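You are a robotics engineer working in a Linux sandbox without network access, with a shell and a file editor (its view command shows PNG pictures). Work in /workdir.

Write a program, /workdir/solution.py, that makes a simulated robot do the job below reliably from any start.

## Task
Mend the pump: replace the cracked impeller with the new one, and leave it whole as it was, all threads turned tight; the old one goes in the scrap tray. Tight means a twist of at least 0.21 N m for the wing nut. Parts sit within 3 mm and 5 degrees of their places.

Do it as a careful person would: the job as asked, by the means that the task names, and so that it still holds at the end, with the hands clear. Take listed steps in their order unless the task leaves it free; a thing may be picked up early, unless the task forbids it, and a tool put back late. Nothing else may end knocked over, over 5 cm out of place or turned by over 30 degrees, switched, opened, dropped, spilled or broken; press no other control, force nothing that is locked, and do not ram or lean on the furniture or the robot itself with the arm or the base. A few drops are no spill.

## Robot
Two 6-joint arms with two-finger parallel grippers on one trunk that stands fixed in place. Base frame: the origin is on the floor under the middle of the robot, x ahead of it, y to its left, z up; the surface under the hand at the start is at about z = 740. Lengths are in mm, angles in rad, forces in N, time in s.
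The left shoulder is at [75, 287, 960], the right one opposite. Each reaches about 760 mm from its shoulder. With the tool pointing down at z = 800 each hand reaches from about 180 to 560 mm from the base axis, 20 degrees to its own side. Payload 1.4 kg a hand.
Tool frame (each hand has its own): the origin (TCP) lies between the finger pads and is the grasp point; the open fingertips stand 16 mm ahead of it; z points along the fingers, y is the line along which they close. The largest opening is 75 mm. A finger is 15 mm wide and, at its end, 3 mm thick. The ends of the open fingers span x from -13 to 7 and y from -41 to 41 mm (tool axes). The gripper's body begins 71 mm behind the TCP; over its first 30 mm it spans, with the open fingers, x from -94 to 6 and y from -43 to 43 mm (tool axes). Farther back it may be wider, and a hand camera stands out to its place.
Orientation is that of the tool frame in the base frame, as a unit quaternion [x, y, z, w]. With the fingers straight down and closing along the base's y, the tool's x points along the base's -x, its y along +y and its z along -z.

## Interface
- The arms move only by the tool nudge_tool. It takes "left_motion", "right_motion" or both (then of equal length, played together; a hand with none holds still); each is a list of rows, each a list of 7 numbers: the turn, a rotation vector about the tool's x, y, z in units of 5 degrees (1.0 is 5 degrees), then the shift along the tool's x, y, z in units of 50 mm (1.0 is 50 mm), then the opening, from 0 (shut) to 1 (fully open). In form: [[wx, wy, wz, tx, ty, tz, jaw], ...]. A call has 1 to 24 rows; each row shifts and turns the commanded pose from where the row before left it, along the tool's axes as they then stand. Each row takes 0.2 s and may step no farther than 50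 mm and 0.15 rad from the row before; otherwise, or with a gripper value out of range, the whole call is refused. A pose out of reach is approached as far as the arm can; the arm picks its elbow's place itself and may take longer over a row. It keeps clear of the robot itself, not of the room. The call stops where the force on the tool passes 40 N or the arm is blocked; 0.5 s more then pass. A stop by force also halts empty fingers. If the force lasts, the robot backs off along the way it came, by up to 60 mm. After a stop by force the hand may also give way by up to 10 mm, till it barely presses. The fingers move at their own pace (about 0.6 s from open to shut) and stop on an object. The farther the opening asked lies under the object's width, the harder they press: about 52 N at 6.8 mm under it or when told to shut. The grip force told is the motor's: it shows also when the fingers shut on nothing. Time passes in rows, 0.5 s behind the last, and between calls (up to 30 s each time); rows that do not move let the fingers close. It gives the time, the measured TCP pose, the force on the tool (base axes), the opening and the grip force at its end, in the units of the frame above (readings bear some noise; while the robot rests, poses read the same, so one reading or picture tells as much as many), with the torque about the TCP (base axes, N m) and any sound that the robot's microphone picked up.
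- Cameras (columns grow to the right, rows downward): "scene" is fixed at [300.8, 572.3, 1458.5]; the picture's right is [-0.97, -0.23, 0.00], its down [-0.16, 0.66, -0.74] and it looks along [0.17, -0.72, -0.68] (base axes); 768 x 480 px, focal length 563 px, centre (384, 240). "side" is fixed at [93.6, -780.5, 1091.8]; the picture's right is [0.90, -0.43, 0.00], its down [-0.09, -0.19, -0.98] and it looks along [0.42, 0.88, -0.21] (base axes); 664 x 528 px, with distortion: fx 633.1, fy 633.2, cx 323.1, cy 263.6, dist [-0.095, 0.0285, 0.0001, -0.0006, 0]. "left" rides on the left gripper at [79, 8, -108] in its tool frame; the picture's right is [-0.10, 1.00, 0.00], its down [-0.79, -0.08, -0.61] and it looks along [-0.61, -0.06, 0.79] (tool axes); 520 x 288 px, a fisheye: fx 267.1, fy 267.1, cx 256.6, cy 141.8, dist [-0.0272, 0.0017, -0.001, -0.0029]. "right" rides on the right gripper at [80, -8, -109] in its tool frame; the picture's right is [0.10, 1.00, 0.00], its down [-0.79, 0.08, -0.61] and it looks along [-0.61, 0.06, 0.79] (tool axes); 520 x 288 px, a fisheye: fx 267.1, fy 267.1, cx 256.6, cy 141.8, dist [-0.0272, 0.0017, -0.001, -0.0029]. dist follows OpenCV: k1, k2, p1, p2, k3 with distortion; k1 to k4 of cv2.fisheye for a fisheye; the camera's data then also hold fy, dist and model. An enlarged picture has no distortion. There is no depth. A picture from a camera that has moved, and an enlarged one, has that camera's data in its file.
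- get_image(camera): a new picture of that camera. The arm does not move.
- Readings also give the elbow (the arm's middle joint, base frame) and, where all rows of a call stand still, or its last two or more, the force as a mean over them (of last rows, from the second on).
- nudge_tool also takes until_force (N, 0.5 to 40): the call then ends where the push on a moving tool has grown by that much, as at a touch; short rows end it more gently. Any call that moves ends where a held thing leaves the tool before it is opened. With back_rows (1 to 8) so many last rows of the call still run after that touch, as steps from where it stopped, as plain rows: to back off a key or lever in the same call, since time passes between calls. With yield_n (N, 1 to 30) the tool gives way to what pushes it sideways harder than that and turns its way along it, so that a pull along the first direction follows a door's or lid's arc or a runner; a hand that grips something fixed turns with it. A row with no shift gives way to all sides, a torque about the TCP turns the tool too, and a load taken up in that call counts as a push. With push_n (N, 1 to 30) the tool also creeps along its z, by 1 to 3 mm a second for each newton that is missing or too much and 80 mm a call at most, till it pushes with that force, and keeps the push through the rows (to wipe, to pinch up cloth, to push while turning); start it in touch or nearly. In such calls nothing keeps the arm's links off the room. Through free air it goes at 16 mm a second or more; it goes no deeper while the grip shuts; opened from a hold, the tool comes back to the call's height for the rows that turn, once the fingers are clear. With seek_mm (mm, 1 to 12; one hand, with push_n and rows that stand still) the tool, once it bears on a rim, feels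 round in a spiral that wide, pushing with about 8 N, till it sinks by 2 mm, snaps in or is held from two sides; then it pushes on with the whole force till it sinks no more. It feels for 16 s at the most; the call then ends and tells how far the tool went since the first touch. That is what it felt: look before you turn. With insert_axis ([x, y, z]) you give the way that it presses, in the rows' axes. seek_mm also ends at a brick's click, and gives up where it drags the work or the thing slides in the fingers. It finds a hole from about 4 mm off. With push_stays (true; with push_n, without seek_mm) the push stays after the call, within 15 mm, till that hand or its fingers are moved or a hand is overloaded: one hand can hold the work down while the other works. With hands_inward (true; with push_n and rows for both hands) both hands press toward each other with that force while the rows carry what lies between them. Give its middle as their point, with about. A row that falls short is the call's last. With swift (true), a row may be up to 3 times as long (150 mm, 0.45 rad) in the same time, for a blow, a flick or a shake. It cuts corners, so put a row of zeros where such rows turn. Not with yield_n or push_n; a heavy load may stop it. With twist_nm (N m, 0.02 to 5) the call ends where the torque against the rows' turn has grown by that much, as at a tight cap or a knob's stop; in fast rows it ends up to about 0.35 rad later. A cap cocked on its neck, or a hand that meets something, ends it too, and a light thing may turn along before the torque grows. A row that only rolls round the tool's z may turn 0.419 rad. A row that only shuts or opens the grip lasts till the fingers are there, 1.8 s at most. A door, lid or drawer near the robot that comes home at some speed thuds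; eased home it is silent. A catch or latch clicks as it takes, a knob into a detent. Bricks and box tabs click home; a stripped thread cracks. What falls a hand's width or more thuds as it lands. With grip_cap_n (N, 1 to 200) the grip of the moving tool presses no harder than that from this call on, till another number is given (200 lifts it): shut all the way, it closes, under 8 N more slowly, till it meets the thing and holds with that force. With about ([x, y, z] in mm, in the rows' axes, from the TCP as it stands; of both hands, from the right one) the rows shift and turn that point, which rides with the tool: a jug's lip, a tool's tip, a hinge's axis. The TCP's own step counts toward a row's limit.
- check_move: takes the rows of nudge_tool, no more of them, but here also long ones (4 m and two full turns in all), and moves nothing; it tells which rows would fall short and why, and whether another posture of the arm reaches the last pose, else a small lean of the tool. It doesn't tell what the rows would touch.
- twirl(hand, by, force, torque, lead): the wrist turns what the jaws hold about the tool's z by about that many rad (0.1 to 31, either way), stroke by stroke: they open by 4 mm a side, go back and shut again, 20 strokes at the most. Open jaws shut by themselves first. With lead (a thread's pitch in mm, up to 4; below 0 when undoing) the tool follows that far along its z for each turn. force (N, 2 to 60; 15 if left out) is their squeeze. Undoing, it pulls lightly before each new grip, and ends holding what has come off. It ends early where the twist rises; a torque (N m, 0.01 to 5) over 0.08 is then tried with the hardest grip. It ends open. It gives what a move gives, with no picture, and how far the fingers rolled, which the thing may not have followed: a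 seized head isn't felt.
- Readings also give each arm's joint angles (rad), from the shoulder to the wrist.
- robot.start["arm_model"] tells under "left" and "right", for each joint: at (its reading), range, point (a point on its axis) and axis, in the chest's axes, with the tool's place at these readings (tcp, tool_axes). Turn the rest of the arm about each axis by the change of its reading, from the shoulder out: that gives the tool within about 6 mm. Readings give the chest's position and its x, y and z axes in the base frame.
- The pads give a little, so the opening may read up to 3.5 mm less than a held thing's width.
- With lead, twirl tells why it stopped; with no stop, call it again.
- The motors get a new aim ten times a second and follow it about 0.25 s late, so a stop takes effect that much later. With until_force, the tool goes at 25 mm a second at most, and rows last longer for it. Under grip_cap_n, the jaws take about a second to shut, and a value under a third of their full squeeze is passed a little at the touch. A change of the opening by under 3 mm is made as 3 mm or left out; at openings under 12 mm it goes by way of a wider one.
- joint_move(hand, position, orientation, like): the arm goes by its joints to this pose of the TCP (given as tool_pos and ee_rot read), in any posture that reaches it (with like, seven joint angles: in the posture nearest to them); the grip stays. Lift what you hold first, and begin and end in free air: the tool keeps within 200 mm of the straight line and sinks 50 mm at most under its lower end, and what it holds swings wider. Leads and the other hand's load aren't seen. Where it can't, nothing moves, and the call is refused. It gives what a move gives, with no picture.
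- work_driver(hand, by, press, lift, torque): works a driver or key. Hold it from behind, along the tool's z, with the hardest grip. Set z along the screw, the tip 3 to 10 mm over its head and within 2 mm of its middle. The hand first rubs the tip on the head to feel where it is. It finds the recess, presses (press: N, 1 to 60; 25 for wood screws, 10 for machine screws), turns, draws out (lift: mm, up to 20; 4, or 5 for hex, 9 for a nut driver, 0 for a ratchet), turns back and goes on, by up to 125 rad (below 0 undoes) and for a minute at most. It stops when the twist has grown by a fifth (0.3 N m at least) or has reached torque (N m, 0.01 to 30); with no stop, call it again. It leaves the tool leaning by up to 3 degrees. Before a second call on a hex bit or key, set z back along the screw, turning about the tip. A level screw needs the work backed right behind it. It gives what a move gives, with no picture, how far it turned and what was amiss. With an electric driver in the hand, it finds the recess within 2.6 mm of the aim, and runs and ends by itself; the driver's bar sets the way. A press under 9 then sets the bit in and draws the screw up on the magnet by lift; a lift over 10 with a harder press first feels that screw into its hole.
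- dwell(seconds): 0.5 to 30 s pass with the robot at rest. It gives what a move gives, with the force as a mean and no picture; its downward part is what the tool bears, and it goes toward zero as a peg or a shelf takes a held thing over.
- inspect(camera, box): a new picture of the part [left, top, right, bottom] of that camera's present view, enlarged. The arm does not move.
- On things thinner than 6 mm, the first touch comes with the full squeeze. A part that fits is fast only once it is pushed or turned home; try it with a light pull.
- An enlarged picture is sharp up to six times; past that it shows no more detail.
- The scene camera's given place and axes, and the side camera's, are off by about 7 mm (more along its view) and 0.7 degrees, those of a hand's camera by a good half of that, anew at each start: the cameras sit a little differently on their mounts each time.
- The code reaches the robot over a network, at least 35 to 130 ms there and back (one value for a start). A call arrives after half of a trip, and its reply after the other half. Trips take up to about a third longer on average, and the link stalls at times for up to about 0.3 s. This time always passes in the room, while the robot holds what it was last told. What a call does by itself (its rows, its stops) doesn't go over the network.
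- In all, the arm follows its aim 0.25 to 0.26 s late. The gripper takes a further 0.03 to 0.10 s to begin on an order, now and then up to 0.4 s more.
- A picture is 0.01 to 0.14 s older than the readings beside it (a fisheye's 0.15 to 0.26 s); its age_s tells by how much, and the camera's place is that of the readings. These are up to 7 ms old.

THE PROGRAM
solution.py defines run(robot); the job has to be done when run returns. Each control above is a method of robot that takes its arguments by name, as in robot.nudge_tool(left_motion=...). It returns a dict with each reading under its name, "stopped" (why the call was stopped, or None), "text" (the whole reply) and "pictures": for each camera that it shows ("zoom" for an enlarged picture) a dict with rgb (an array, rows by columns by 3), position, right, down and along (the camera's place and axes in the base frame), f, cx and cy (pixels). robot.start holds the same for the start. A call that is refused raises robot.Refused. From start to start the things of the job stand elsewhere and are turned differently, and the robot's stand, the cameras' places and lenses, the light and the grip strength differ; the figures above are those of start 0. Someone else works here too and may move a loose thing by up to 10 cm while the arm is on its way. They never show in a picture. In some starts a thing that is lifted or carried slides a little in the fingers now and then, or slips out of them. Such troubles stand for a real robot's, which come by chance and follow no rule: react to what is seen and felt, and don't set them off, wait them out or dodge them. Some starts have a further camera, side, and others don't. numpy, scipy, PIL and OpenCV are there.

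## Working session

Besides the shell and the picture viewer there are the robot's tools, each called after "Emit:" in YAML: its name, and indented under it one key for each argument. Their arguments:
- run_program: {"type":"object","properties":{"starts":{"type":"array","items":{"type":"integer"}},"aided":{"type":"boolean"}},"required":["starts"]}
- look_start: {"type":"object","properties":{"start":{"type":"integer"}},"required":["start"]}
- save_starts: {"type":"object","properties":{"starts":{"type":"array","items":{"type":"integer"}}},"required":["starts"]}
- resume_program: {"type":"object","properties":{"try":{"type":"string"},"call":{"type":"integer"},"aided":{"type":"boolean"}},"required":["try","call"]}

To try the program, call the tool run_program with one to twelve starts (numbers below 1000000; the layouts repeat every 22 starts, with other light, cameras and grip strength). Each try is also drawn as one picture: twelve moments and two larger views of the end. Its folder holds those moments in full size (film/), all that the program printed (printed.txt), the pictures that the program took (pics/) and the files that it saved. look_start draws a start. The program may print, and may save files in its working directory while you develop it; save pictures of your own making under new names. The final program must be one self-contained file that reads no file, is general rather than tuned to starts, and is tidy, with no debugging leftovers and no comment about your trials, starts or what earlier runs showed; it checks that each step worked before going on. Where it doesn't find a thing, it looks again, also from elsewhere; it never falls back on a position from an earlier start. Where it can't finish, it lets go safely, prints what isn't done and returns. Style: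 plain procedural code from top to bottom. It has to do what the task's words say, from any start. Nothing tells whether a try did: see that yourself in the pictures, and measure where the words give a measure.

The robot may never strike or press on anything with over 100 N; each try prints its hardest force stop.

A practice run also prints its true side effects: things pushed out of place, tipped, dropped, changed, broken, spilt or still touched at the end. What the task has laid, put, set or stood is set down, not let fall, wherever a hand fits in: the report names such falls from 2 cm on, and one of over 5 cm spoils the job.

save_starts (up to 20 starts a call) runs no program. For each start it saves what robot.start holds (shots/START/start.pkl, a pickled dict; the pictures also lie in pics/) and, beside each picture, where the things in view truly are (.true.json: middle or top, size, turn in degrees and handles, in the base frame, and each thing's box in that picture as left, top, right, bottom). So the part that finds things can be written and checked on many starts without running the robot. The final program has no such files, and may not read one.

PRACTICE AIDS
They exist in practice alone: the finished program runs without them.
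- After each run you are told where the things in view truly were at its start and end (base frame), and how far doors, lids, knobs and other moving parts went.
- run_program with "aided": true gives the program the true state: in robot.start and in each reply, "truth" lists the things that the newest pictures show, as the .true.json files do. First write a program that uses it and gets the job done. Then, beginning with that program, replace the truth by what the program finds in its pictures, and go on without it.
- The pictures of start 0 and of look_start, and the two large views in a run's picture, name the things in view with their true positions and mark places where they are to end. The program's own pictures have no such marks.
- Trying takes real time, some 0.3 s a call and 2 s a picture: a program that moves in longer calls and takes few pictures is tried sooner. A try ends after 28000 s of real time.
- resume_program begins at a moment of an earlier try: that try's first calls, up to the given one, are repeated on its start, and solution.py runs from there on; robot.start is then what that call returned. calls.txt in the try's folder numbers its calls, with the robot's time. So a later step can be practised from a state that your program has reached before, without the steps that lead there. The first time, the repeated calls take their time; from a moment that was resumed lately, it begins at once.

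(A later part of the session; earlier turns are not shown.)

```bash
cd /workdir && cat src/c_vis.py src/d_parts.py
```

```text
# ---------------------------------------------------------------- shapes and edges


def ring(radius, z, x=0, y=0, count=48, phase=0):
    angles = np.arange(count) * 2 * np.pi / count + phase
    return np.c_[x + radius * np.cos(angles), y + radius * np.sin(angles), np.full(count, z)]


def box(half_x, half_y, low, high, x=0, y=0):
    return np.array([[x + a * half_x, y + b * half_y, z] for a in (-1, 1) for b in (-1, 1) for z in (low, high)], float)


def solid(*corners, tracked=True, hides=True):
    """The convex body round these corners. Its edges are looked for if it is tracked."""
    points = np.vstack(corners).astype(float)
    hull = ConvexHull(points)
    planes = hull.equations
    edges = np.array([(face[k - 1], face[k - 2], i, other[k]) for i, (face, other) in enumerate(zip(hull.simplices, hull.neighbors))
                      for k in range(3) if other[k] > i and planes[i, :3] @ planes[other[k], :3] < 1 - 1e-7])
    return dict(starts=points[edges[:, 0]], ends=points[edges[:, 1]], near=planes[edges[:, 2]], far=planes[edges[:, 3]],
                planes=np.unique(planes.round(6), axis=0), middle=points.mean(0),
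                radius=np.linalg.norm(points - points.mean(0), axis=1).max(), tracked=tracked, hides=hides)


def placed(solids, pose):
    back = np.linalg.inv(pose)
    return [dict(body, **{key: apply(pose, body[key]) for key in ('starts', 'ends', 'middle')},
                 **{key: body[key] @ back for key in ('near', 'far', 'planes')}) for body in solids]


def hidden(solids, eye, points, margin=0.15):
    """Which of the points lie behind one of the solids."""
    behind = np.zeros(len(points), bool)
    rays = (points - eye) / np.linalg.norm(points - eye, axis=1)[:, None]
    for body in solids:
        way = body['middle'] - eye
        which = np.flatnonzero(~behind & (way @ way - (rays @ way) ** 2 < body['radius'] ** 2))
        if body['hides'] and len(which):
            planes = body['planes']
            a = planes[:, :3] @ eye + planes[:, 3] + margin
            b = points[which] @ planes[:, :3].T + planes[:, 3] + margin
            crossing = a / np.where(a == b, 1e-9, a - b)
            enters = np.where((a > 0) & (b <= 0), crossing, 0).max(1)
            leaves = np.where((a <= 0) & (b > 0), crossing, 1).min(1)
            behind[which] = (enters < leaves) & ~((a > 0) & (b > 0)).any(1)
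    return behind


def outline(solids, eye, spacing):
    """Points on the visible outlines and creases, spacing rad apart, and the edges' directions."""
    points, directions = [], []
    for body in solids:
        if body['tracked']:
            near, far = (body[key][:, :3] @ eye + body[key][:, 3] > 0 for key in ('near', 'far'))
            sharp = (body['near'][:, :3] * body['far'][:, :3]).sum(1) < 0.8
            shown = (near != far) | (near & far & sharp)
            starts, spans = body['starts'][shown], (body['ends'] - body['starts'])[shown]
            rays = starts + spans / 2 - eye
            lengths = np.linalg.norm(np.cross(spans, rays), axis=1) / (rays ** 2).sum(1) / spacing
            sums = np.r_[0, np.cumsum(lengths)]
            marks = np.arange(0.5, sums[-1])
            edge = np.searchsorted(sums, marks) - 1
            points.append(starts[edge] + spans[edge] * ((marks - sums[edge]) / lengths[edge])[:, None])
            directions.append(spans[edge] / np.linalg.norm(spans[edge], axis=1)[:, None])
    points, directions = np.vstack(points), np.vstack(directions)
    free = ~hidden(solids, eye, points)
    return points[free], directions[free]


def project(picture, points):
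    """Pixels of points given in the camera's frame."""
    radius = np.maximum(np.hypot(points[..., 0], points[..., 1]), 1e-9)
    if picture.get('model') == 'fisheye':
        angle = np.arctan2(radius, points[..., 2])
        scale = angle * np.polyval([*picture['dist'][::-1], 1], np.minimum(angle ** 2, 2)) / radius
    else:
        scale = 1 / np.maximum(points[..., 2], 1e-3)
    return np.stack([picture['cx'] - 0.5 + picture['f'] * points[..., 0] * scale,
                     picture['cy'] - 0.5 + picture.get('fy', picture['f']) * points[..., 1] * scale], -1)


def rays_of(picture, pixels):
    """Unit rays through pixels, in the camera's frame."""
    flat = (np.asarray(pixels, float) + 0.5 - [picture['cx'], picture['cy']]) / [picture['f'], picture.get('fy', picture['f'])]
    radius = np.maximum(np.linalg.norm(flat, axis=-1, keepdims=True), 1e-9)
    angle = np.arctan(radius)
    if picture.get('model') == 'fisheye':
        for _ in range(6):
            angle = radius / np.polyval([*picture['dist'][::-1], 1], angle ** 2)
    return np.concatenate([flat / radius * np.sin(angle), np.cos(angle)], -1)


def in_view(picture, points):
    pixels = project(picture, points)
    inside = (points[..., 2] > 10) & (pixels > 4).all(-1) & (pixels < np.array(picture['rgb'].shape[1::-1]) - 5).all(-1)
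    return pixels, inside


def slopes(picture, blur):
    """Gradients of brightness and of two colour contrasts along the columns and the rows."""
    if ('slopes', blur) not in picture:
        red, green, blue = np.sqrt(cv2.GaussianBlur(picture['rgb'].astype(np.float32), (0, 0), blur) + 8).transpose(2, 0, 1)
        layers = np.dstack([(red + green + blue) / 3, (red - blue) * 1.2, red + blue - 2 * green])
        picture['slopes', blur] = cv2.Sobel(layers, -1, 1, 0, scale=1 / 8), cv2.Sobel(layers, -1, 0, 1, scale=1 / 8)
    return picture['slopes', blur]


def model_edges(picture, solids, pose, others, spacing):
    """Edge points of solids at pose that the picture can show: points, pixels and normals."""
    camera = picture['pose']
    points, directions = outline(solids, apply(inv(pose), camera[:3, 3]), spacing / picture['f'])
    points, directions = apply(pose, points), directions @ pose[:3, :3].T
    pixels, inside = in_view(picture, apply(inv(camera), points))
    inside[inside] = ~hidden(others, camera[:3, 3], points[inside])
    points, directions, pixels = points[inside], directions[inside], pixels[inside]
    along = project(picture, apply(inv(camera), points + 0.1 * directions)) - pixels
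    return points, pixels, along[:, ::-1] * [1, -1] / np.maximum(np.linalg.norm(along, axis=1), 1e-9)[:, None]


def nearest_edges(picture, pixels, normals, reach, brighter=False):
    """Distance along each normal to the likeliest edge, and how clear that edge is (0 to 1)."""
    steps = np.arange(-reach, reach + 0.01, 0.5)
    columns, rows = (pixels.T[:, :, None] + normals.T[:, :, None] * steps).astype(np.float32)
    dx, dy = (cv2.remap(layer, columns, rows, cv2.INTER_CUBIC) for layer in slopes(picture, picture['blur']))
    nx, ny = normals.T[:, :, None, None]
    across, along = dx * nx + dy * ny, dx * ny - dy * nx
    if brighter:
        strength = clear = np.maximum(across[..., 0], 0)
        score = strength[:, 1:-1]
    else:
        strength = np.sqrt((across ** 2).sum(2))
        clear = np.sqrt(np.maximum(strength ** 2 - 4 * (along ** 2).sum(2), 0))
        score = (clear / (clear + 0.3) * np.exp(-0.5 * (steps / (0.6 * reach)) ** 2))[:, 1:-1]
    peak = (strength[:, 1:-1] > strength[:, :-2]) & (strength[:, 1:-1] >= strength[:, 2:])
    i, j = np.arange(len(pixels)), (score * peak).argmax(1)
    before, top, after = strength[i, j], strength[i, j + 1], strength[i, j + 2]
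    distance = steps[j + 1] + 0.5 * np.clip(0.5 * (before - after) / np.minimum(before - 2 * top + after, -1e-6), -0.5, 0.5)
    return distance, np.clip((clear[i, j + 1] * peak[i, j] - 0.06) / 0.25, 0, 1)


def edge_rates(picture, points, pixels, normals, origin):
    """Pixels that each edge point moves along its normal for a step of the body about origin."""
    back = inv(picture['pose'])
    rates = np.stack([((project(picture, apply(back, points + 0.01 * axis)) - pixels) * normals).sum(1) / 0.01 for axis in np.eye(3)], 1)
    return np.c_[rates, np.cross(points - origin, rates)]


def robust_step(rates, distances, weights, reach, stiffness, drift):
    step = np.zeros(6)
    for i in range(8):
        trust = weights / (1 + ((distances - rates @ step) / max(0.5 * reach * 0.75 ** i, 0.6)) ** 2) ** 2 / 6
        information = rates.T @ (rates * trust[:, None]) + stiffness
        step = np.linalg.solve(information, rates.T @ (trust * distances) - stiffness @ drift)
    return step, information


def fit(pictures, solids, pose, spread, others=(), reaches=(8, 6, 4, 3, 3), expected=None):
    """Lay solids on the pictures' edges. spread: its columns are the steps by which pose may be off.
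    Gives the pose, the share of edge points that were found, and the pose's covariance."""
    expected = pose if expected is None else expected
    stiffness = np.linalg.inv(spread @ spread.T)
    share, information = 0.0, stiffness
    for reach in reaches:
        found = []
        for picture in pictures:
            points, pixels, normals = model_edges(picture, solids, pose, [*others, *picture['hand']], 4)
            if len(points):
                found.append((edge_rates(picture, points, pixels, normals, pose[:3, 3]), *nearest_edges(picture, pixels, normals, reach)))
        if sum(len(rates) for rates, _, _ in found) < 12:
            return pose, 0.0, np.linalg.inv(stiffness)
        rates, distances, weights = (np.concatenate(column) for column in zip(*found))
        step, information = robust_step(rates, distances, weights, reach, stiffness, offset(pose, expected))
        pose = bump(pose, step)
        share = (weights * (abs(distances - rates @ step) < 1.2)).mean()
    return pose, share, np.linalg.inv(information)


def edge_maps(picture):
    """For each of 12 directions, how near each pixel is to an edge with that normal."""
    if 'maps' not in picture:
        dx, dy = slopes(picture, 1.5)
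        maps = []
        for angle in np.arange(12) * np.pi / 12:
            nx, ny = np.cos(angle), np.sin(angle)
            clear = np.sqrt(np.maximum(((dx * nx + dy * ny) ** 2 - 4 * (dx * ny - dy * nx) ** 2).sum(2), 0))
            maps.append(cv2.GaussianBlur((clear / (clear + 0.2)).astype(np.float32), (0, 0), 1.5))
        picture['maps'] = np.array(maps)
    return picture['maps']


def scores(picture, edges, origin, steps):
    """How well the edge points lie on the picture's edges after each of the steps about origin."""
    points, _, normals = edges
    direction = np.round(np.arctan2(normals[:, 1], normals[:, 0]) / np.pi * 12).astype(int) % 12
    moved = (points - origin) @ Rotation.from_rotvec(steps[:, 3:]).as_matrix().transpose(0, 2, 1) + origin + steps[:, None, :3]
    pixels, inside = in_view(picture, apply(inv(picture['pose']), moved))
    pixels = np.round(pixels * inside[..., None]).astype(int)
    return (edge_maps(picture)[direction, pixels[..., 1], pixels[..., 0]] * inside).mean(1)


def hunt(picture, solids, pose, spread, others=(), count=2500):
    """Random search for a pose near enough for fit to take over."""
    edges = model_edges(picture, solids, pose, [*others, *picture['hand']], 7)
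    if len(edges[0]) < 12:
        return pose
    edges = [column[::len(column) // 250 + 1] for column in edges]
    chance = np.random.default_rng(0)
    steps = np.r_[np.zeros((1, 6)), chance.normal(size=(count, 6)) @ spread.T]
    for i in range(7):
        best = steps[np.argsort(-scores(picture, edges, pose[:3, 3], steps))[:30]]
        steps = np.r_[best, np.repeat(best, 20, 0) + chance.normal(size=(600, 6)) @ spread.T * 0.3 * 0.7 ** i]
    return bump(pose, best[0])


# ---------------------------------------------------------------- the parts, in mm

MAT, SEAT = 752.0, 832.0  # heights of the board's mat and of the housing's top


def pipe(sign, *sections):
    return solid(*(ring(radius, sign * x, count=24)[:, [2, 0, 1]] + [0, 0, 815] for radius, x in sections))


def pump_body():
    parts = [solid(box(65, 85, MAT, 761)), solid(ring(39.8, 761), ring(39.8, 767.2)),
             solid(ring(21, 767.2), ring(21, 794.2)), solid(ring(38, 794.2), ring(38, SEAT)),
             mark(35.5, SEAT), mark(33.25, SEAT), mark(31.1, SEAT),
             solid(*(ring(radius, z, count=6, phase=np.pi / 2) for radius, z in ((5.83, 826), (5.83, 834.3), (4.65, 836.2))))]
    for s in (-1, 1):
        parts += [pipe(s, (12.76, 30), (12.76, 47.2)), pipe(s, (9.8, 47.2), (9.8, 53.2)), pipe(s, (10.9, 53.2), (9.16, 67.4)),
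                  solid(*(box(x, 0, 822.6, SEAT, y=s * y) for x, y in ((14.9, 34), (8.9, 61.9), (4, 67)))),
                  solid(*(ring(radius, z, 0, s * 58, 16) for radius, z in ((2.95, SEAT), (2.95, 848.4), (2, 850.3))))]
        parts += [solid(*(ring(4.6, z, s * 23.4, t * 23.4, 6) for z in (767.2, 772.4))) for t in (-1, 1)]
    return parts


def finger_shapes(gap):
    tip = [[x, y, 16] for x in (-6.4, 4.95) for y in (0, 2.95)] + [[4.81, y, 14] for y in (0, 3.37)]
    knee = [[4.99, 0.25, -10.94], [4.99, 7.71, -10.94], [-29.4, 0.25, -10.94], [-29.4, 2, -10.94]]
    root = [[5.28, 2.16, -35], [5.28, 17.54, -35], [-42.9, 2.16, -35], [-42.9, 4, -35]]
    return [solid((np.array(corners) + [0, gap / 2, 0]) * [1, s, 1]) for s in (-1, 1) for corners in (tip + knee, knee + root)]


def hand_shapes(gap):
    """Somewhat more than the gripper hides from its own camera."""
    tip, knee, root = box(7, 3.5, 17.5, 17.5, -0.5, 1.5), box(19, 5.5, -11, -11, -12, 4), box(52, 18, -60, -60, -42, 16)
    return [solid((np.r_[a, b] + [0, gap / 2, 0]) * [1, s, 1]) for s in (-1, 1) for a, b in ((tip, knee), (knee, root))] + \
        [solid(box(52, 60, -130, -55, -42))]


def mark(radius, z, y=0, count=32, phase=0):
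    """The rim of a hole or of a flat ring."""
    return solid(ring(radius, z - 0.1, 0, y, count, phase), ring(radius, z + 0.05, 0, y, count, phase), hides=False)


def impeller():
    vane = [solid(box(1.75, 6.5, 0, 29.1, y=19.5)), solid(ring(2.7, 0, 0, 25.9, 12), ring(2.7, 29.1, 0, 25.9, 12))]
    return [solid(ring(14.15, 0, count=24), ring(14.15, 29.1, count=24)), mark(6, 44, count=6, phase=np.pi / 2),
            solid(ring(10, 29.1, count=24), ring(10, 43.6, count=24), ring(9.55, 44, count=24)),
            *(body for k in range(6) for body in placed(vane, at(yaw=60 * k)))]


def tray():
    walls = [solid(box(*half, 0, 25, *(s * np.array(place)))) for s in (-1, 1) for half, place in (((2, 60), (48, 0)), ((50, 2), (0, 58)))]
    return walls + [solid(box(46, 56, 0, 4))]


BODY = pump_body()
WING = ((5.2, 2.1), (14.25, 7.45), (16, 12.8), (16, 19.15), (13.1, 21), (9.05, 19.1), (5.2, 8.6))

# A part's frame has its origin in the middle of its foot. symmetry: the turn after which it looks the same.
# It is gripped at the height grip_at, from one of the headings, with squeeze (N); the opening then lies within gaps.
# On the pump, it touches shaft or studs at the height meets, and may be turned to and fro by wiggle to find them.
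NUT = dict(solids=[solid(ring(7.55, 0, count=24), ring(7.55, 10.1, count=24)), mark(4.4, 10.1),
                   *(solid(*(box(1.8, 0, z, z, y=s * y) for y, z in WING)) for s in (-1, 1))],
           radius=17, height=21, symmetry=180, weight=0.1, grip_at=15.5, headings=(0, 180), squeeze=200, gaps=(28, 34),
           squashes=(), meets=850.3, wiggle=0, push=6)
COVER = dict(solids=[solid(*(ring(radius, z, 0, y) for z in (0, 4) for radius, y in ((38, 0), (9.86, 58), (9.86, -58)))),
                     solid(ring(15.37, 4), ring(15.37, 20.8), ring(13.2, 23)), mark(3.8, 4, 58), mark(3.8, 4, -58)],
             radius=68, height=23, symmetry=180, weight=2.7, grip_at=16, headings=range(0, 360, 30), squeeze=200, gaps=(27, 33),
             squashes=(), meets=850.3, wiggle=1, push=6)
IMPELLER = dict(solids=impeller(), radius=29, height=44, symmetry=60, weight=0.7, grip_at=43, headings=range(30, 390, 60),
                squeeze=200, gaps=(9, 20), squashes=np.arange(0, 0.41, 0.02), meets=836.2, wiggle=3, push=30)
PARTS = {'left nut': dict(NUT, seat=at(0, 58, 836)), 'right nut': dict(NUT, seat=at(0, -58, 836)),
         'cover': dict(COVER, seat=at(z=SEAT)), 'old impeller': dict(IMPELLER, seat=at(z=802)),
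         'new impeller': dict(IMPELLER, seat=at(z=802)), 'tray': dict(solids=tray(), radius=78, height=25, symmetry=180)}
```

```bash
cd /workdir && cat src/e_look.py src/f_plan.py src/g_handle.py
```

```text
# ---------------------------------------------------------------- looking

PLACE = {}  # where each loose part is, in the pump's frame; a held one is left out


def aim_picture(picture):
    """Give a hand's picture the camera's pose and the hand's shapes, by the present error model."""
    hand = picture['of']
    tool = tool_pose(hand, picture['q'])
    picture['pose'] = tool @ ARM[hand]['mount']
    picture['hand'] = placed(hand_shapes(picture['gap']), tool)
    return picture


def snap(hand, window=None):
    arm = ARM[hand]
    if window is None:
        picture = dict(JOB['robot'].get_image(camera=hand)['pictures'][hand], blur=0.8)
    else:
        picture = dict(JOB['robot'].inspect(camera=hand, box=[int(edge) for edge in window])['pictures']['zoom'], blur=1.0)
    q = inverse(hand, camera_frame(picture) @ inv(arm['told_mount']), arm['q'])
    picture.update(of=hand, q=q, gap=arm['gap'])
    return aim_picture(picture)


def zoom(hand, point, radius):
    """An enlarged picture of what lies within radius of a point."""
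    lens = JOB['robot'].start['pictures'][hand]
    seen = apply(inv(tool_pose(hand) @ ARM[hand]['mount']), point)
    half = int(np.clip(lens['f'] * radius / np.linalg.norm(seen), 35, 130))
    column, row = np.clip(project(lens, seen), half, np.array(lens['rgb'].shape[1::-1]) - half).astype(int)
    return snap(hand, [column - half, row - half, column + half, row + half])


def calibrate(hand):
    """Find where the hand's camera truly sits, from the dark fingers' outlines at three openings."""
    arm = ARM[hand]
    pictures = []
    for gap, window in ((15, (200, 50, 320, 170)), (38, (200, 50, 320, 170)), (75, (170, 20, 350, 200))):
        jaws(hand, gap, 5)
        pictures.append(snap(hand, window))
    shift = np.eye(4)
    for reach in (40, 30, 20, 12, 8, 6, 4, 3, 3):
        found = []
        for picture in pictures:
            picture['pose'] = arm['told_mount']
            shapes, eye = placed(finger_shapes(picture['gap']), shift), picture['pose'][:3, 3]
            points, pixels, normals = model_edges(picture, shapes, np.eye(4), [], 4)
            before, after = (hidden(shapes, eye, apply(picture['pose'], 400 * rays_of(picture, pixels + s * normals)), 0) for s in (-1.5, 1.5))
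            keep = (before != after) & (apply(inv(shift), points)[:, 2] > -33)
            points, pixels, normals = points[keep], pixels[keep], (normals * np.where(before, 1, -1)[:, None])[keep]
            found.append((edge_rates(picture, points, pixels, normals, eye), *nearest_edges(picture, pixels, normals, reach, True)))
        rates, distances, weights = (np.concatenate(column) for column in zip(*found))
        step, _ = robust_step(rates, distances, weights, reach, np.diag([3.0 ** -2] * 3 + [0.005 ** -2] * 3), offset(shift @ at(*eye), at(*eye)))
        shift = bump(at(*eye), step) @ inv(at(*eye)) @ shift
    arm['mount'] = inv(shift) @ arm['told_mount']
    return (weights * (abs(distances) < 1)).mean()


def held_pose(hand):
    return tool_pose(hand) @ ARM[hand]['grasp']


def held_shapes(hand):
    """The held part in its own frame, as far as the fingers squash it."""
    arm = ARM[hand]
    across = arm['grasp'][1, :3]
    return placed(PARTS[arm['holds']]['solids'], frame(np.eye(3) - arm['squash'] * np.outer(across, across)))


def part_shapes(names):
    return [body for name in names if name in PLACE for body in placed(PARTS[name]['solids'], PLACE[name])] + \
        [body for hand in HANDS if ARM[hand]['holds'] in names for body in placed(held_shapes(hand), held_pose(hand))]


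def all_but(*names):
    return BODY + part_shapes([name for name in PARTS if name not in names])


def seated(name, within=3.0):
    """Whether a part is known to be at its place on the pump."""
    return name in PLACE and np.linalg.norm(offset(PLACE[name], PARTS[name]['seat'])[:3]) < within and tilt_of(PLACE[name]) < 4


def bearings(pictures, doubt):
    """Fit the pump to a hand's pictures and learn from it where the tool truly is. Tells whether that worked."""
    hand, q = pictures[0]['of'], pictures[0]['q']
    pivot, fixed = at(z=SEAT), ['cover'] if seated('cover', 1.5) else []
    shapes, others = placed(BODY + part_shapes(fixed), inv(pivot)), part_shapes([name for name in PARTS if name not in fixed])
    spread = np.diag([1, 1, 1, 0.005, 0.005, 0.005]) * doubt
    pose = hunt(pictures[0], shapes, pivot, spread, others, int(400 * doubt))
    pose, share, _ = fit(pictures[:1], shapes, pose, 2.5 * spread, others, (5, 4, 3), pivot)
    if share < 0.45:
        return False
    pose, _, covariance = fit(pictures, shapes, pose, 2.5 * spread, others, (8, 6, 4, 3), pivot)
    tool = pivot @ inv(pose) @ tool_pose(hand, q)
    carry = lever(tool[:3, 3] - pivot[:3, 3])
    learn(hand, q, tool, carry @ covariance @ carry.T)
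    for picture in pictures:
        aim_picture(picture)
    return True


def look(hand, name, pose):
    """An enlarged picture of a part at pose, after taking bearings from the pump."""
    part = PARTS[name]
    pictures = [snap(hand), zoom(hand, apply(pose, [0, 0, part['height'] / 2]), 1.1 * part['radius'] + 14)]
    if not bearings(pictures, 2.5) and np.hypot(*pose[:2, 3]) < 80 and not bearings(pictures, 8):
        raise Trouble('the pump is not where it was')
    return pictures[1]


def match(picture, solids, pose, spread, others):
    """The pose near the expected one at which solids fit the picture best, and the share of their edges found."""
    fits = [fit([picture], solids, start, spread, others, expected=pose) for start in (pose, hunt(picture, solids, pose, spread, others, 1500))]
    return max(fits, key=lambda found: found[1])[:2]


def spot(hand, name, spread=(3, 3, 1.5, 0.01, 0.01, 0.1)):
    """Look at a part where it is thought to be and correct its place. Tells whether it is there."""
    picture = look(hand, name, PLACE[name])
    pose, share = match(picture, PARTS[name]['solids'], PLACE[name], np.diag(spread), all_but(name))
    if share > 0.45:
        PLACE[name] = pose
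    return share > 0.45


def examine(hand):
    """Measure how the held part sits in the fingers."""
    arm = ARM[hand]
    name = arm['holds']
    picture = look(hand, name, held_pose(hand))
    tool, others = tool_pose(hand, picture['q']), all_but(name)
    expected = tool @ arm['grasp']
    axes = lever(expected[:3, 3] - tool[:3, 3]) @ np.kron(np.eye(2), tool[:3, :3])
    for slid in (1, 3):
        spread, found = axes @ np.diag([2 * slid, 0.7, 2 * slid, 0.02, 0.06 * slid, 0.04]), []
        for arm['squash'] in (arm['squash'], *PARTS[name]['squashes']):
            found.append((*match(picture, held_shapes(hand), expected, spread, others), arm['squash']))
            if found[0][1] > 0.6:
                break
        pose, share, arm['squash'] = max(found, key=lambda fitted: fitted[1])
        if share > 0.45:
            arm['grasp'] = inv(tool) @ pose
            return
    raise Trouble('the %s does not sit in the fingers as it should' % name)


# ---------------------------------------------------------------- planning

OVER_ALL = 870.0  # a height that clears the whole pump
GRIPPER = np.r_[np.mgrid[-94:7:20, -43:44:17.2, -101:-70:30].reshape(3, -1).T, np.mgrid[40:101:15, -28:29:14, -128:-87:20].reshape(3, -1).T]


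def grip_on(name, heading, lean):
    """The tool's pose in the frame of an upright part."""
    return at(z=PARTS[name]['grip_at']) @ pointing(heading, lean) @ at(2, 0, -7)


def opening_for(name):
    return PARTS[name]['gaps'][1] + 12


def raised(pose, height):
    return at(z=max(height - pose[2, 3], 0)) @ pose


def heading_to(hand, pose):
    """The heading from a hand's shoulder to a pose."""
    x, y, _ = pose[:3, 3] - apply(inv(JOB['stand']) @ JOB['chest'], ARM[hand]['points'][0])
    return np.degrees(np.arctan2(y, x))


def posture(hand, tool):
    """The joint angles for a tool pose with the elbow up, or None."""
    heading = heading_to(hand, tool)
    roll = wrap(yaw_of(tool) - heading)
    swivel, wrist = SIDE[hand] * np.radians([-heading - yaw_of(JOB['stand']), roll])
    return joints_for(hand, tool, np.array([swivel, 0.7, 1.2, 1.0, 1.57, wrist])) if abs(roll) < 135 else None


def edge_points(solids, count):
    return np.vstack([np.linspace(body['starts'], body['ends'], count).reshape(-1, 3) for body in solids])


def clearance(points, solids):
    """How far the points stay from the mat and from the solids, up to 30 mm."""
    least = min(points[:, 2].min() - MAT, 30)
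    for body in solids:
        near = points[((points - body['middle']) ** 2).sum(1) < (body['radius'] + 30) ** 2]
        if len(near):
            least = min(least, (near @ body['planes'][:, :3].T + body['planes'][:, 3]).max(1).min())
    return least


def ease(hand, tool, name, obstacles):
    """How well a hand can work on a part at this tool pose and lift it from there; below 0 it can't."""
    free = min(room(hand, posture(hand, tool)), 0.3)
    if free > 0:
        free = min(free, room(hand, posture(hand, raised(tool, OVER_ALL + PARTS[name]['height'] + 10))))
    if free > 0:
        fingers = apply(tool, edge_points(finger_shapes(opening_for(name)), 4))
        free = min(free, (clearance(fingers, obstacles) + 2) / 10, (clearance(apply(tool, GRIPPER), obstacles) - 10) / 60)
    return free - 0.03


def best_way(name, targets, hands=HANDS):
    """The hand and the grip with which a part is best taken and brought to one of the targets, or None."""
    obstacles, ways = all_but(name), []
    for hand in hands:
        for heading in PARTS[name]['headings']:
            for lean in (15, 5, 25, 35):
                grip = grip_on(name, heading, lean)
                first = ease(hand, PLACE[name] @ grip, name, obstacles)
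                both = min(first, max(ease(hand, target @ grip, name, obstacles) for target in targets)) if first > 0 else first
                if both > 0:
                    twist = abs(wrap(yaw_of(PLACE[name] @ grip) - heading_to(hand, PLACE[name])))
                    ways.append((both - 0.005 * abs(lean - 15) - 0.0003 * twist, hand, grip))
    return max(ways, key=lambda way: way[0])[1:] if ways else None


def alike(name, pose):
    """The poses in which a part is as good as at pose."""
    return [pose @ at(yaw=yaw) for yaw in range(0, 360, PARTS[name]['symmetry'])]


def best_target(hand, targets):
    """The one of the targets to which the hand brings what it holds most easily."""
    name, grip = ARM[hand]['holds'], inv(ARM[hand]['grasp'])
    obstacles = all_but(name)
    eases = [ease(hand, target @ grip, name, obstacles) for target in targets]
    if max(eases) < -0.02:
        raise Trouble('the %s cannot be brought there as it is held' % name)
    turns = [abs(wrap(yaw_of(target) - yaw_of(held_pose(hand)))) for target in targets]
    return targets[np.argmax(np.array(eases) - 0.0001 * np.array(turns))]


def travel(hand, goal, gap=None):
    """Go up, across and down to goal, no higher than the things on the way call for."""
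    arm, start = ARM[hand], tool_pose(hand)
    q = posture(hand, goal)
    if room(hand, q) < 0:
        raise Trouble('a pose is out of the %s hand\'s reach' % hand)
    middle = frame(tool_pose(hand, (arm['q'] + q) / 2)[:3, :3], (start[:3, 3] + goal[:3, 3]) / 2)
    points = np.r_[GRIPPER, edge_points(finger_shapes(max(arm['gap'], gap or 0)), 3)]
    if arm['holds']:
        points = np.r_[points, apply(arm['grasp'], edge_points(held_shapes(hand), 1)[::3])]
    obstacles = all_but(arm['holds'])
    for height in np.arange(min(start[2, 3], goal[2, 3]), 1000, 8):
        corners = [raised(pose, height) for pose in (start, middle, goal)]
        across = [corners[0], *line(*corners[:2]), *line(*corners[1:])]
        if all(apply(pose, points)[:, 2].min() > MAT + 48 and clearance(apply(pose, points), obstacles) > 14 for pose in across):
            break
    follow(hand, line(start, corners[0], 20) + across)
    move(hand, goal, gap)


# ---------------------------------------------------------------- handling


def grip_point(name):
    return np.array([0, 0, PARTS[name]['grip_at']])


def pinch(hand, name):
    """Shut the fingers on a part and check that it is between them."""
    narrow, wide = PARTS[name]['gaps']
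    jaws(hand, 0, 1, grip_cap_n=PARTS[name]['squeeze'])
    if not narrow < ARM[hand]['gap'] < wide:
        jaws(hand, 0, 4)
    if not narrow < ARM[hand]['gap'] < wide:
        raise Trouble('the fingers did not close on the %s' % name)


def hold(hand, name):
    """Note that a pinched part now goes with the hand."""
    grasp = inv(tool_pose(hand)) @ PLACE.pop(name)
    grasp[1, 3] -= apply(grasp, grip_point(name))[1]
    ARM[hand].update(holds=name, grasp=grasp, squash=0.0, load=PARTS[name]['weight'])


def let_go(hand):
    """Ease off, open the fingers and lift the hand clear of the part."""
    arm = ARM[hand]
    name = arm['holds']
    arm['load'] = 0.0
    play(hand, [aim_for(hand, arm['q'])] * 3)
    PLACE[name], arm['holds'] = held_pose(hand), None
    jaws(hand, opening_for(name), 1, grip_cap_n=200)
    move(hand, at(z=40) @ tool_pose(hand), stride=12)


def reach_for(hand, name, grip):
    """Bring the open fingers round a part, after a look at it from close by."""
    travel(hand, at(z=50) @ PLACE[name] @ grip, opening_for(name))
    if not spot(hand, name):
        raise Trouble('the %s is not where it was' % name)
    for height in (25, 10):
        move(hand, at(z=height) @ PLACE[name] @ grip, stride=8)
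    for _ in range(5):
        move(hand, PLACE[name] @ grip, stride=4)
        if abs(offset(PLACE[name] @ grip, tool_pose(hand))[:3]).max() < 1.7:
            break


def carry_to(hand, pose, stride=25.0):
    move(hand, pose @ inv(ARM[hand]['grasp']), stride=stride)


def bear_to(hand, poses, press=0.0):
    """Lead the held part through poses at which it may be in touch with something."""
    follow(hand, [pose @ inv(ARM[hand]['grasp']) for pose in poses], press=press)


def height_of(hand):
    return held_pose(hand)[2, 3]


def set_down(hand, pose):
    """Lower the held part till it stands at pose, and let go of it."""
    carry_to(hand, at(z=14) @ pose, 10)
    bear_to(hand, line(held_pose(hand), at(z=-7) @ pose, 4))
    if height_of(hand) > pose[2, 3] + 4:
        bear_to(hand, [at(z=-2) @ pose], 3)
    if height_of(hand) > pose[2, 3] + 5:
        raise Trouble('something is in the way of the %s' % ARM[hand]['holds'])
    let_go(hand)


def push_on(hand, seat):
    """Push the held part down as far as it goes, with a slight wiggle and no more force than it takes."""
    part = PARTS[ARM[hand]['holds']]
    force = 2
    while force <= part['push']:
        before = height_of(hand)
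        below = raised(seat, before - 4)
        wiggle = [at(np.cos(a), np.sin(a)) @ below @ at(yaw=part['wiggle'] * np.sin(a)) for a in np.arange(6) * np.pi / 3]
        bear_to(hand, (wiggle if before > part['meets'] - 4 and force < 12 else []) + [below], force)
        went = before - height_of(hand)
        force += 4 if went < 3 else -2 if went > 10 and force > 2 else 0
    bear_to(hand, [raised(seat, height_of(hand) + 0.25 * part['push'] - 2)] * 2, 1)


def enter(hand, seat):
    """Put the held part on its shaft or studs: touch down, see how far off it is, and touch down nearer."""
    arm = ARM[hand]
    meeting = raised(seat, PARTS[arm['holds']]['meets'])
    travel(hand, at(z=28) @ meeting @ inv(arm['grasp']))
    examine(hand)
    carry_to(hand, at(z=18) @ meeting, 5)
    shift = np.zeros(2)
    for aside in [(0, 0)] * 5 + [*ring(1.5, 0, count=6)[:, :2]] + [(0, 0)] * 3:
        carry_to(hand, at(z=9) @ meeting, 5)
        bear_to(hand, [at(*(shift + aside), z) @ meeting for z in np.linspace(7, -7, 7)])
        examine(hand)
        miss = held_pose(hand)[:2, 3] - meeting[:2, 3] - aside
        if np.linalg.norm(miss) < 1.8 or height_of(hand) < meeting[2, 3] - 4:
            push_on(hand, at(*aside) @ seat)
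            if height_of(hand) < meeting[2, 3] - 5:
                return
        shift -= 0.8 * miss
    raise Trouble('the %s does not go on' % arm['holds'])


def pull_off(hand, seat):
    """Draw the held part straight up off its shaft or studs, with no more force than it takes."""
    name = ARM[hand]['holds']
    force = 2
    while height_of(hand) < PARTS[name]['meets'] + 2 + 0.3 * force:
        if force > 36:
            raise Trouble('the %s does not come off' % name)
        before = height_of(hand)
        bear_to(hand, [raised(seat, before + rise) for rise in (3, 6)], -force)
        went = height_of(hand) - before
        force += 3 if went < 3 else -2 if went > 8 and force > 2 else 0
```

```bash
cd /workdir && cat dev/harness.py dev/common_x.py dev/e9.py dev/e12.py dev/sub.py dev/common.py dev/lg.sh dev/kv.py; nproc; free -g
```

```text
# ======== dev harness
import pickle, os, sys, time, builtins
np.set_printoptions(precision=2, suppress=True, linewidth=220)
DEV = dict(n=0, log=[], out=None, truth={}, t0=time.time())
def say(*a):
    if DEV['out'] is None: DEV['out'] = open('log.txt', 'w')
    print(f"#{DEV['n']}|{time.time()-DEV['t0']:.0f}s", *[round(float(x), 2) if isinstance(x, (float, np.floating)) else x for x in a], file=DEV['out'], flush=True)
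def deg(x): return np.r_[x[:3], np.degrees(x[3:])]
def desc(T):
    return f"{T[:3,3].round(1)} yaw {yaw_of(T):.1f} tilt {min(tilt_of(T),180-tilt_of(T)):.1f}"
def take_truth(r):
    for t in r.get('truth') or []:
        if 'centre' in t or 'name' in t:
            key = t['name']
            DEV['truth'].setdefault(key, [])
    if r.get('truth'):
        DEV['last'] = r['truth']
class Spy:
    def __init__(self, robot):
        self.robot = robot; self.start = robot.start; self.Refused = robot.Refused; take_truth(robot.start)
    def __getattr__(self, name):
        def call(**k):
            r = getattr(self.robot, name)(**k); DEV['n'] += 1; DEV['reply'] = r; take_truth(r)
            if name not in ('get_image', 'inspect', 'check_move'):
                hs = [h for h in HANDS if h + '_motion' in k] or [k.get('hand', 'right')]; h = hs[0]
                extra = [l for l in r['text'].split('\n') if l and not l.startswith(('time:', 'left_', 'right_', 'chest', 'left joints', 'right joints'))]
                if DEV.get('verbose') or extra:
                    say('  ', name, h, len(k.get(h + '_motion', [])), {a: b for a, b in k.items() if 'motion' not in a} or '', 't', r['time'], r[h + '_tool_pos'], 'F', r[h + '_contact_force'], 'T', r[h + '_wrist_torque'], 'gap', r[h + '_finger_gap'], r[h + '_grip_force'], [e[:150] for e in extra] or '')
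            return r
        return call
def keep(picture, tag=''):
    os.makedirs('k', exist_ok=True)
    p = {a: b for a, b in picture.items() if a != 'maps' and not isinstance(a, tuple)}
    p['rgb'] = cv2.imencode('.png', p['rgb'])[1]
    p.update(tag=tag, truth=DEV.get('last'), mount=ARM[p['of']]['mount'] if p.get('of') in ARM else None, place=dict(PLACE), stand=JOB['stand'], holds=ARM[p['of']]['holds'] if p.get('of') in ARM else None, grasp=ARM[p['of']].get('grasp') if p.get('of') in ARM else None)
    pickle.dump(p, open(f"k/{DEV['n']:04d}_{tag}.pkl", 'wb')); return picture
def checkpoint(name):
    st = dict(ARM=ARM, JOB={a: b for a, b in JOB.items() if a != 'robot'}, PLACE=PLACE, n=DEV['n'], start={a: b for a, b in JOB['robot'].start.items()})
    pickle.dump(st, open(f'cp_{name}.pkl', 'wb')); say('checkpoint', name)
def restore(robot, path):
    st = pickle.load(open('/workdir/runs/' + path, 'rb'))
    ARM.update(st['ARM']); JOB.update(st['JOB']); PLACE.update(st['PLACE']); DEV['n'] = st['n']
    for h in HANDS: ARM[h].setdefault('load', 0.0); ARM[h].setdefault('trim', np.zeros(6))
    spy = Spy(robot); spy.start = st['start']; JOB['robot'] = spy; return spy
def truths(*names):
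    return [(t['name'], t.get('centre'), {a: b for a, b in t.items() if a not in ('name', 'centre', 'box', 'box_px')}) for t in DEV.get('last', []) if any(n in t['name'] for n in names)]
def state(hand, tag=''):
    a = ARM[hand]; say(tag, desc(tool_pose(hand)), 'F', a['force'], 'T', a['torque'], 'gap', a['gap'], a['grip'])
def tr(*n): say([(t[0], t[1], t[2].get('yaw'), t[2].get('tilt'), t[2].get('foot_top_z')) for t in truths(*n)])
def spied(name, after):
    inner = globals()[name]
    def outer(*a, **k):
        try: r = inner(*a, **k)
        except Trouble as e: say('!!', name, e); [state(h) for h in HANDS if h in [x for x in a if isinstance(x, str)]]; raise
        after(r, *a, **k); return r
    globals()[name] = outer
def _fit(r, pictures, solids, pose, *a, **k): DEV['fit'] = r
spied('fit', _fit)
spied('bearings', lambda r, ps, doubt: (say('bearings', r, doubt, DEV['fit'][1], deg(offset(DEV['fit'][0], at(z=SEAT)))), [keep(p, f'b{i}') for i, p in enumerate(ps)]))
def _match(r, p, s, pose, *a): DEV.setdefault('m', []).append((r[1], desc(r[0]), deg(offset(r[0], pose))))
def _best(*a): m = DEV.pop('m', None) or [(0,)]; say(*a, len(m), *max(m, key=lambda x: x[0]))
spied('match', _match); spied('spot', lambda r, h, n, *a: _best('spot', n, r)); spied('examine', lambda r, h: (_best('examine', ARM[h]['squash'], ARM[h]['gap']), DEV.get('last') and say('   true', [(np.array(t[1]) - JOB['stand'][:3, 3], t[2].get('yaw'), t[2].get('tilt'), t[2].get('foot_top_z')) for t in truths({'ld': 'cracked', 'ew': 'new', 'ov': 'cover', 'ef': 'nut', 'ig': 'nut'}[ARM[h]['holds'][1:3]]) if t[1] and np.hypot(*(np.array(t[1]) - JOB['stand'][:3, 3] - held_pose(h)[:3, 3])[:2]) < 30])))
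spied('carry_to', lambda r, h, pose, *a: say('carry err', offset(held_pose(h), pose)[:3].round(1), 'trim', ARM[h]['trim'][:3].round(1)))
spied('bear_to', lambda r, h, poses, press=0: say('bear', press, desc(held_pose(h)), 'F', ARM[h]['force'].round()))
spied('pinch', lambda r, h, n: state(h, 'pinch ' + n) if 'nut' not in n or DEV.get('pinches') else 0)
spied('let_go', lambda r, h: state(h, 'let go'))
spied('travel', lambda r, h, *a, **k: state(h, 'travel ' + h))
spied('best_way', lambda r, n, *a: say('way', n, r and r[0], r and desc(r[1])))
spied('enter', lambda r, h, *a: say('entered', desc(held_pose(h))))
def rest(h): travel(h, at(-130, SIDE[h] * 270, 930) @ pointing(0, 10))
def run(robot):
    robot = restore(robot, '011_start0/cp_open.pkl'); say('begin')
    for h in HANDS:
        old, ARM[h]['sightings'] = ARM[h]['sightings'], []
        for q, e, _, noise in old: learn(h, q, inv(JOB['stand']) @ bump(forward(h, q)[0], e), noise)
    PLACE.update({'old impeller': at(z=802), 'new impeller': at(-19, 247, MAT, -11), 'cover': at(-75, -248, MAT, -29), 'left nut': at(-109, 118, MAT, -23), 'right nut': at(-113, -127, MAT, 31), 'tray': at(70, -230, MAT)})
    name = 'old impeller'; inside = [PLACE['tray'] @ at(0, 0, 4, y) for y in range(0, 360, 30)]
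    h, grip = best_way(name, inside); reach_for(h, name, grip); pinch(h, name); hold(h, name)
    pull_off(h, at(z=802)); examine(h); tr('cracked')
    T = best_target(h, inside); travel(h, at(z=45) @ T @ inv(ARM[h]['grasp'])); say('tray', spot(h, 'tray')); examine(h); set_down(h, T); spot(h, name); tr('cracked')
    rest(h)
    name = 'new impeller'; seats = alike(name, PARTS[name]['seat'])
    h, grip = best_way(name, seats); reach_for(h, name, grip); pinch(h, name); hold(h, name); checkpoint('picked')
    T = best_target(h, seats); enter(h, T); tr('new'); checkpoint('entered')
    let_go(h); PLACE[name] = T; spot(h, name, (1, 1, 4, .01, .01, .05)); tr('new')
    checkpoint('swapped'); last = h
    name = 'cover'; seats = alike(name, PARTS[name]['seat'])
    h, grip = best_way(name, seats)
    if h != last: rest(last)
    reach_for(h, name, grip); pinch(h, name); hold(h, name)
    T = best_target(h, seats); enter(h, T); tr('cover')
    let_go(h); PLACE[name] = T; spot(h, name, (1, 1, 3, .02, .02, .02)); tr('cover')
    checkpoint('covered'); last = h
    name = 'right nut'; seats = [PARTS[name]['seat'] @ at(yaw=100)]
    h, grip = best_way(name, seats, ['right'])
    if h != last: rest(last)
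    reach_for(h, name, grip); pinch(h, name); hold(h, name)
    T = seats[0]; enter(h, T); tr('nut')
    examine(h); tr('nut')
    checkpoint('nuton')
    yaw = yaw_of(held_pose(h)); rise = held_pose(h)[2, 3] - 836; G = inv(ARM[h]['grasp'])
    for i in range(10):
        follow(h, [PARTS[name]['seat'] @ at(z=rise - t / 2, yaw=yaw - 180.5 * t) @ G for t in np.linspace(0, 1, 9)[1:]], press=3 if i < 2 else 0, swift=True); rise -= .5; state(h, f'turned {rise:.1f}')
        ARM[h]['holds'] = None; PLACE[name] = PARTS[name]['seat'] @ at(z=rise, yaw=yaw); G = grip_on(name, 0, 15)
        jaws(h, 44, 1)
        follow(h, [PARTS[name]['seat'] @ at(z=rise, yaw=yaw - 180 * t) @ G for t in np.linspace(1, 0, 9)[1:]], swift=True)
        spot(h, name, (.7, .7, 1.5, .01, .01, .05)); tr('nut'); pinch(h, name)
    checkpoint('five')
def run(robot):
    robot = restore(robot, '021_start0/cp_five.pkl'); say('begin')
    h, name = 'right', 'right nut'; a = ARM[h]; S = PARTS[name]['seat']; G = grip_on(name, 0, 15); yaw = 100.5; rise = 1.4
    def regrip():
        jaws(h, 44, 1)
        follow(h, [S @ at(z=rise, yaw=yaw - 180 * t) @ G for t in np.linspace(1, 0, 9)[1:]], swift=True)
        spot(h, name, (.7, .7, 1.5, .01, .01, .05)); pinch(h, name)
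    for i in range(2):
        follow(h, [S @ at(z=rise - t / 2, yaw=yaw - 180.5 * t) @ G for t in np.linspace(0, 1, 9)[1:]], swift=True); rise -= .5; state(h, 'turned'); regrip()
    checkpoint('six')
    for stroke in range(3):
        y = yaw
        while y > yaw - 180:
            step = 10 if abs(a['torque'][2]) < .15 else 2
            y = max(y - step, yaw - 180)
            follow(h, [S @ at(z=rise, yaw=y + step / 2) @ G, S @ at(z=rise, yaw=y) @ G])
            play(h, [lead(h, [joints_for(h, S @ at(z=rise, yaw=y) @ G)])[-1]] * 2)
            say(round(y, 1), 'read', round(yaw_of(tool_pose(h)), 1), 'T', a['torque'], 'F', a['force'].round(), a['gap'])
            if abs(a['torque'][2]) > .75:
                play(h, [aim_for(h, a['q'])] * 2); state(h, 'relaxed'); jaws(h, 44, 1); PLACE[name] = S @ at(yaw=yaw_of(tool_pose(h)))
                spot(h, name, (.7, .7, 1.5, .01, .01, .15)); tr('nut'); return
        rise -= .5; regrip()
def sub(path, a, b):
    path='/workdir/'+path
    s=open(path).read(); assert s.count(a)==1,(path,a,s.count(a)); open(path,'w').write(s.replace(a,b))
def subdef(path, name, text):
    import re
    path='/workdir/'+path
    s=open(path).read(); m=re.search(r'^def '+name+r'\(.*?(?=^\S|\Z)',s,re.S|re.M); assert m,(path,name)
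    tail=s[m.end():]; open(path,'w').write(s[:m.start()]+text.strip('\n')+('\n\n\n' if tail else '\n')+tail if text else s[:m.start()]+tail)
import pickle,json,glob,numpy as np,cv2
def load(s):
    d=pickle.load(open(f'/workdir/shots/{s}/start.pkl','rb'))
    T={}
    for f in glob.glob(f'/workdir/shots/{s}/pics/*.true.json'):
        for t in json.load(open(f))['things']:
            if 'centre' in t:
                T.setdefault(t['name'],[])
                if not any(u['centre']==t['centre'] for u in T[t['name']]): T[t['name']].append(t)
    return d,T
def sheet(ims,cols,path,scale=1):
    h=max(i.shape[0] for i in ims); w=max(i.shape[1] for i in ims)
    rows=(len(ims)+cols-1)//cols
    S=np.zeros((rows*h,cols*w,3),np.uint8)
    for k,i in enumerate(ims):
        if i.ndim==2: i=np.dstack([i]*3)
        S[k//cols*h:k//cols*h+i.shape[0],k%cols*w:k%cols*w+i.shape[1]]=i
    if scale!=1: S=cv2.resize(S,None,fx=scale,fy=scale,interpolation=cv2.INTER_AREA if scale<1 else cv2.INTER_CUBIC)
    cv2.imwrite(path,S[...,::-1])
def pics(run):
    return [e[1] for e in pickle.load(open(f'/workdir/runs/{run}/log.pkl','rb')) if e[0]=='pic']
def label(im,t,s=0.7):
    im=im.copy(); cv2.putText(im,str(t),(5,22),0,s,(255,0,255),2); return im
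#!/bin/bash
# lg.sh run [from-regex]
sed -n "/${2:-.}/,\$p" /workdir/runs/$1*/log.txt | grep -v 'bearings True 2.5 0.[5-9]' | sed 's/  */ /g; s/|[0-9]*s//; s/\[ /[/g; s/\. / /g; s/\.\]/]/g' | cut -c1-${W:-170}
import glob,pickle,sys,re
for f in sorted(glob.glob('/workdir/src/[a-x]_*.py')): exec(open(f).read())
from common import sheet,label
np.set_printoptions(precision=2,suppress=True,linewidth=220)
def deg(x): return np.r_[x[:3],np.degrees(x[3:])]
def desc(T): return f"{T[:3,3].round(1)} yaw {yaw_of(T):.1f} tilt {min(tilt_of(T),180-tilt_of(T)):.1f}"
def kept(run,pat=''):
    out=[]
    for f in sorted(glob.glob(f'/workdir/runs/{run}*/k/*.pkl')):
        if re.search(pat,f.split('/')[-1]):
            p=pickle.load(open(f,'rb'));p['rgb']=cv2.imdecode(p['rgb'],1);p['file']=f.split('/')[-1][:-4];p['run']=f.split('/')[-3];out.append(p)
    return out
def draw(p,items,scale=1,im=None,col=(0,255,0),gap=3):
    if im is None: im=cv2.resize(p['rgb'],None,fx=scale,fy=scale,interpolation=cv2.INTER_CUBIC)
    for solids,T in items:
        _,px,_=model_edges(p,solids,T,p.get('hand',[]),gap/scale)
        for u,v in np.round((px+.5)*scale-.5).astype(int): im[v,u]=col
    return im
def crop(p,P,r,size=400):
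    Q=apply(inv(p['pose']),P);u,v=project(p,Q);s=size/2/(p['f']*r/np.linalg.norm(Q))
    q=dict(p);q['rgb']=cv2.warpAffine(p['rgb'],np.array([[s,0,size/2-.5-s*u],[0,s,size/2-.5-s*v]]),(size,size),flags=cv2.INTER_CUBIC)
    q['f']=p['f']*s;q['cx']=(p['cx']-.5-u)*s+size/2;q['cy']=(p['cy']-.5-v)*s+size/2
    if 'fy' in p:q['fy']=p['fy']*s
    return {a:b for a,b in q.items() if a!='maps' and not isinstance(a,tuple)}
2
               total        used        free      shared  buff/cache   available
Mem:               3           0           3           0           0           3
Swap:              0           0           0
```

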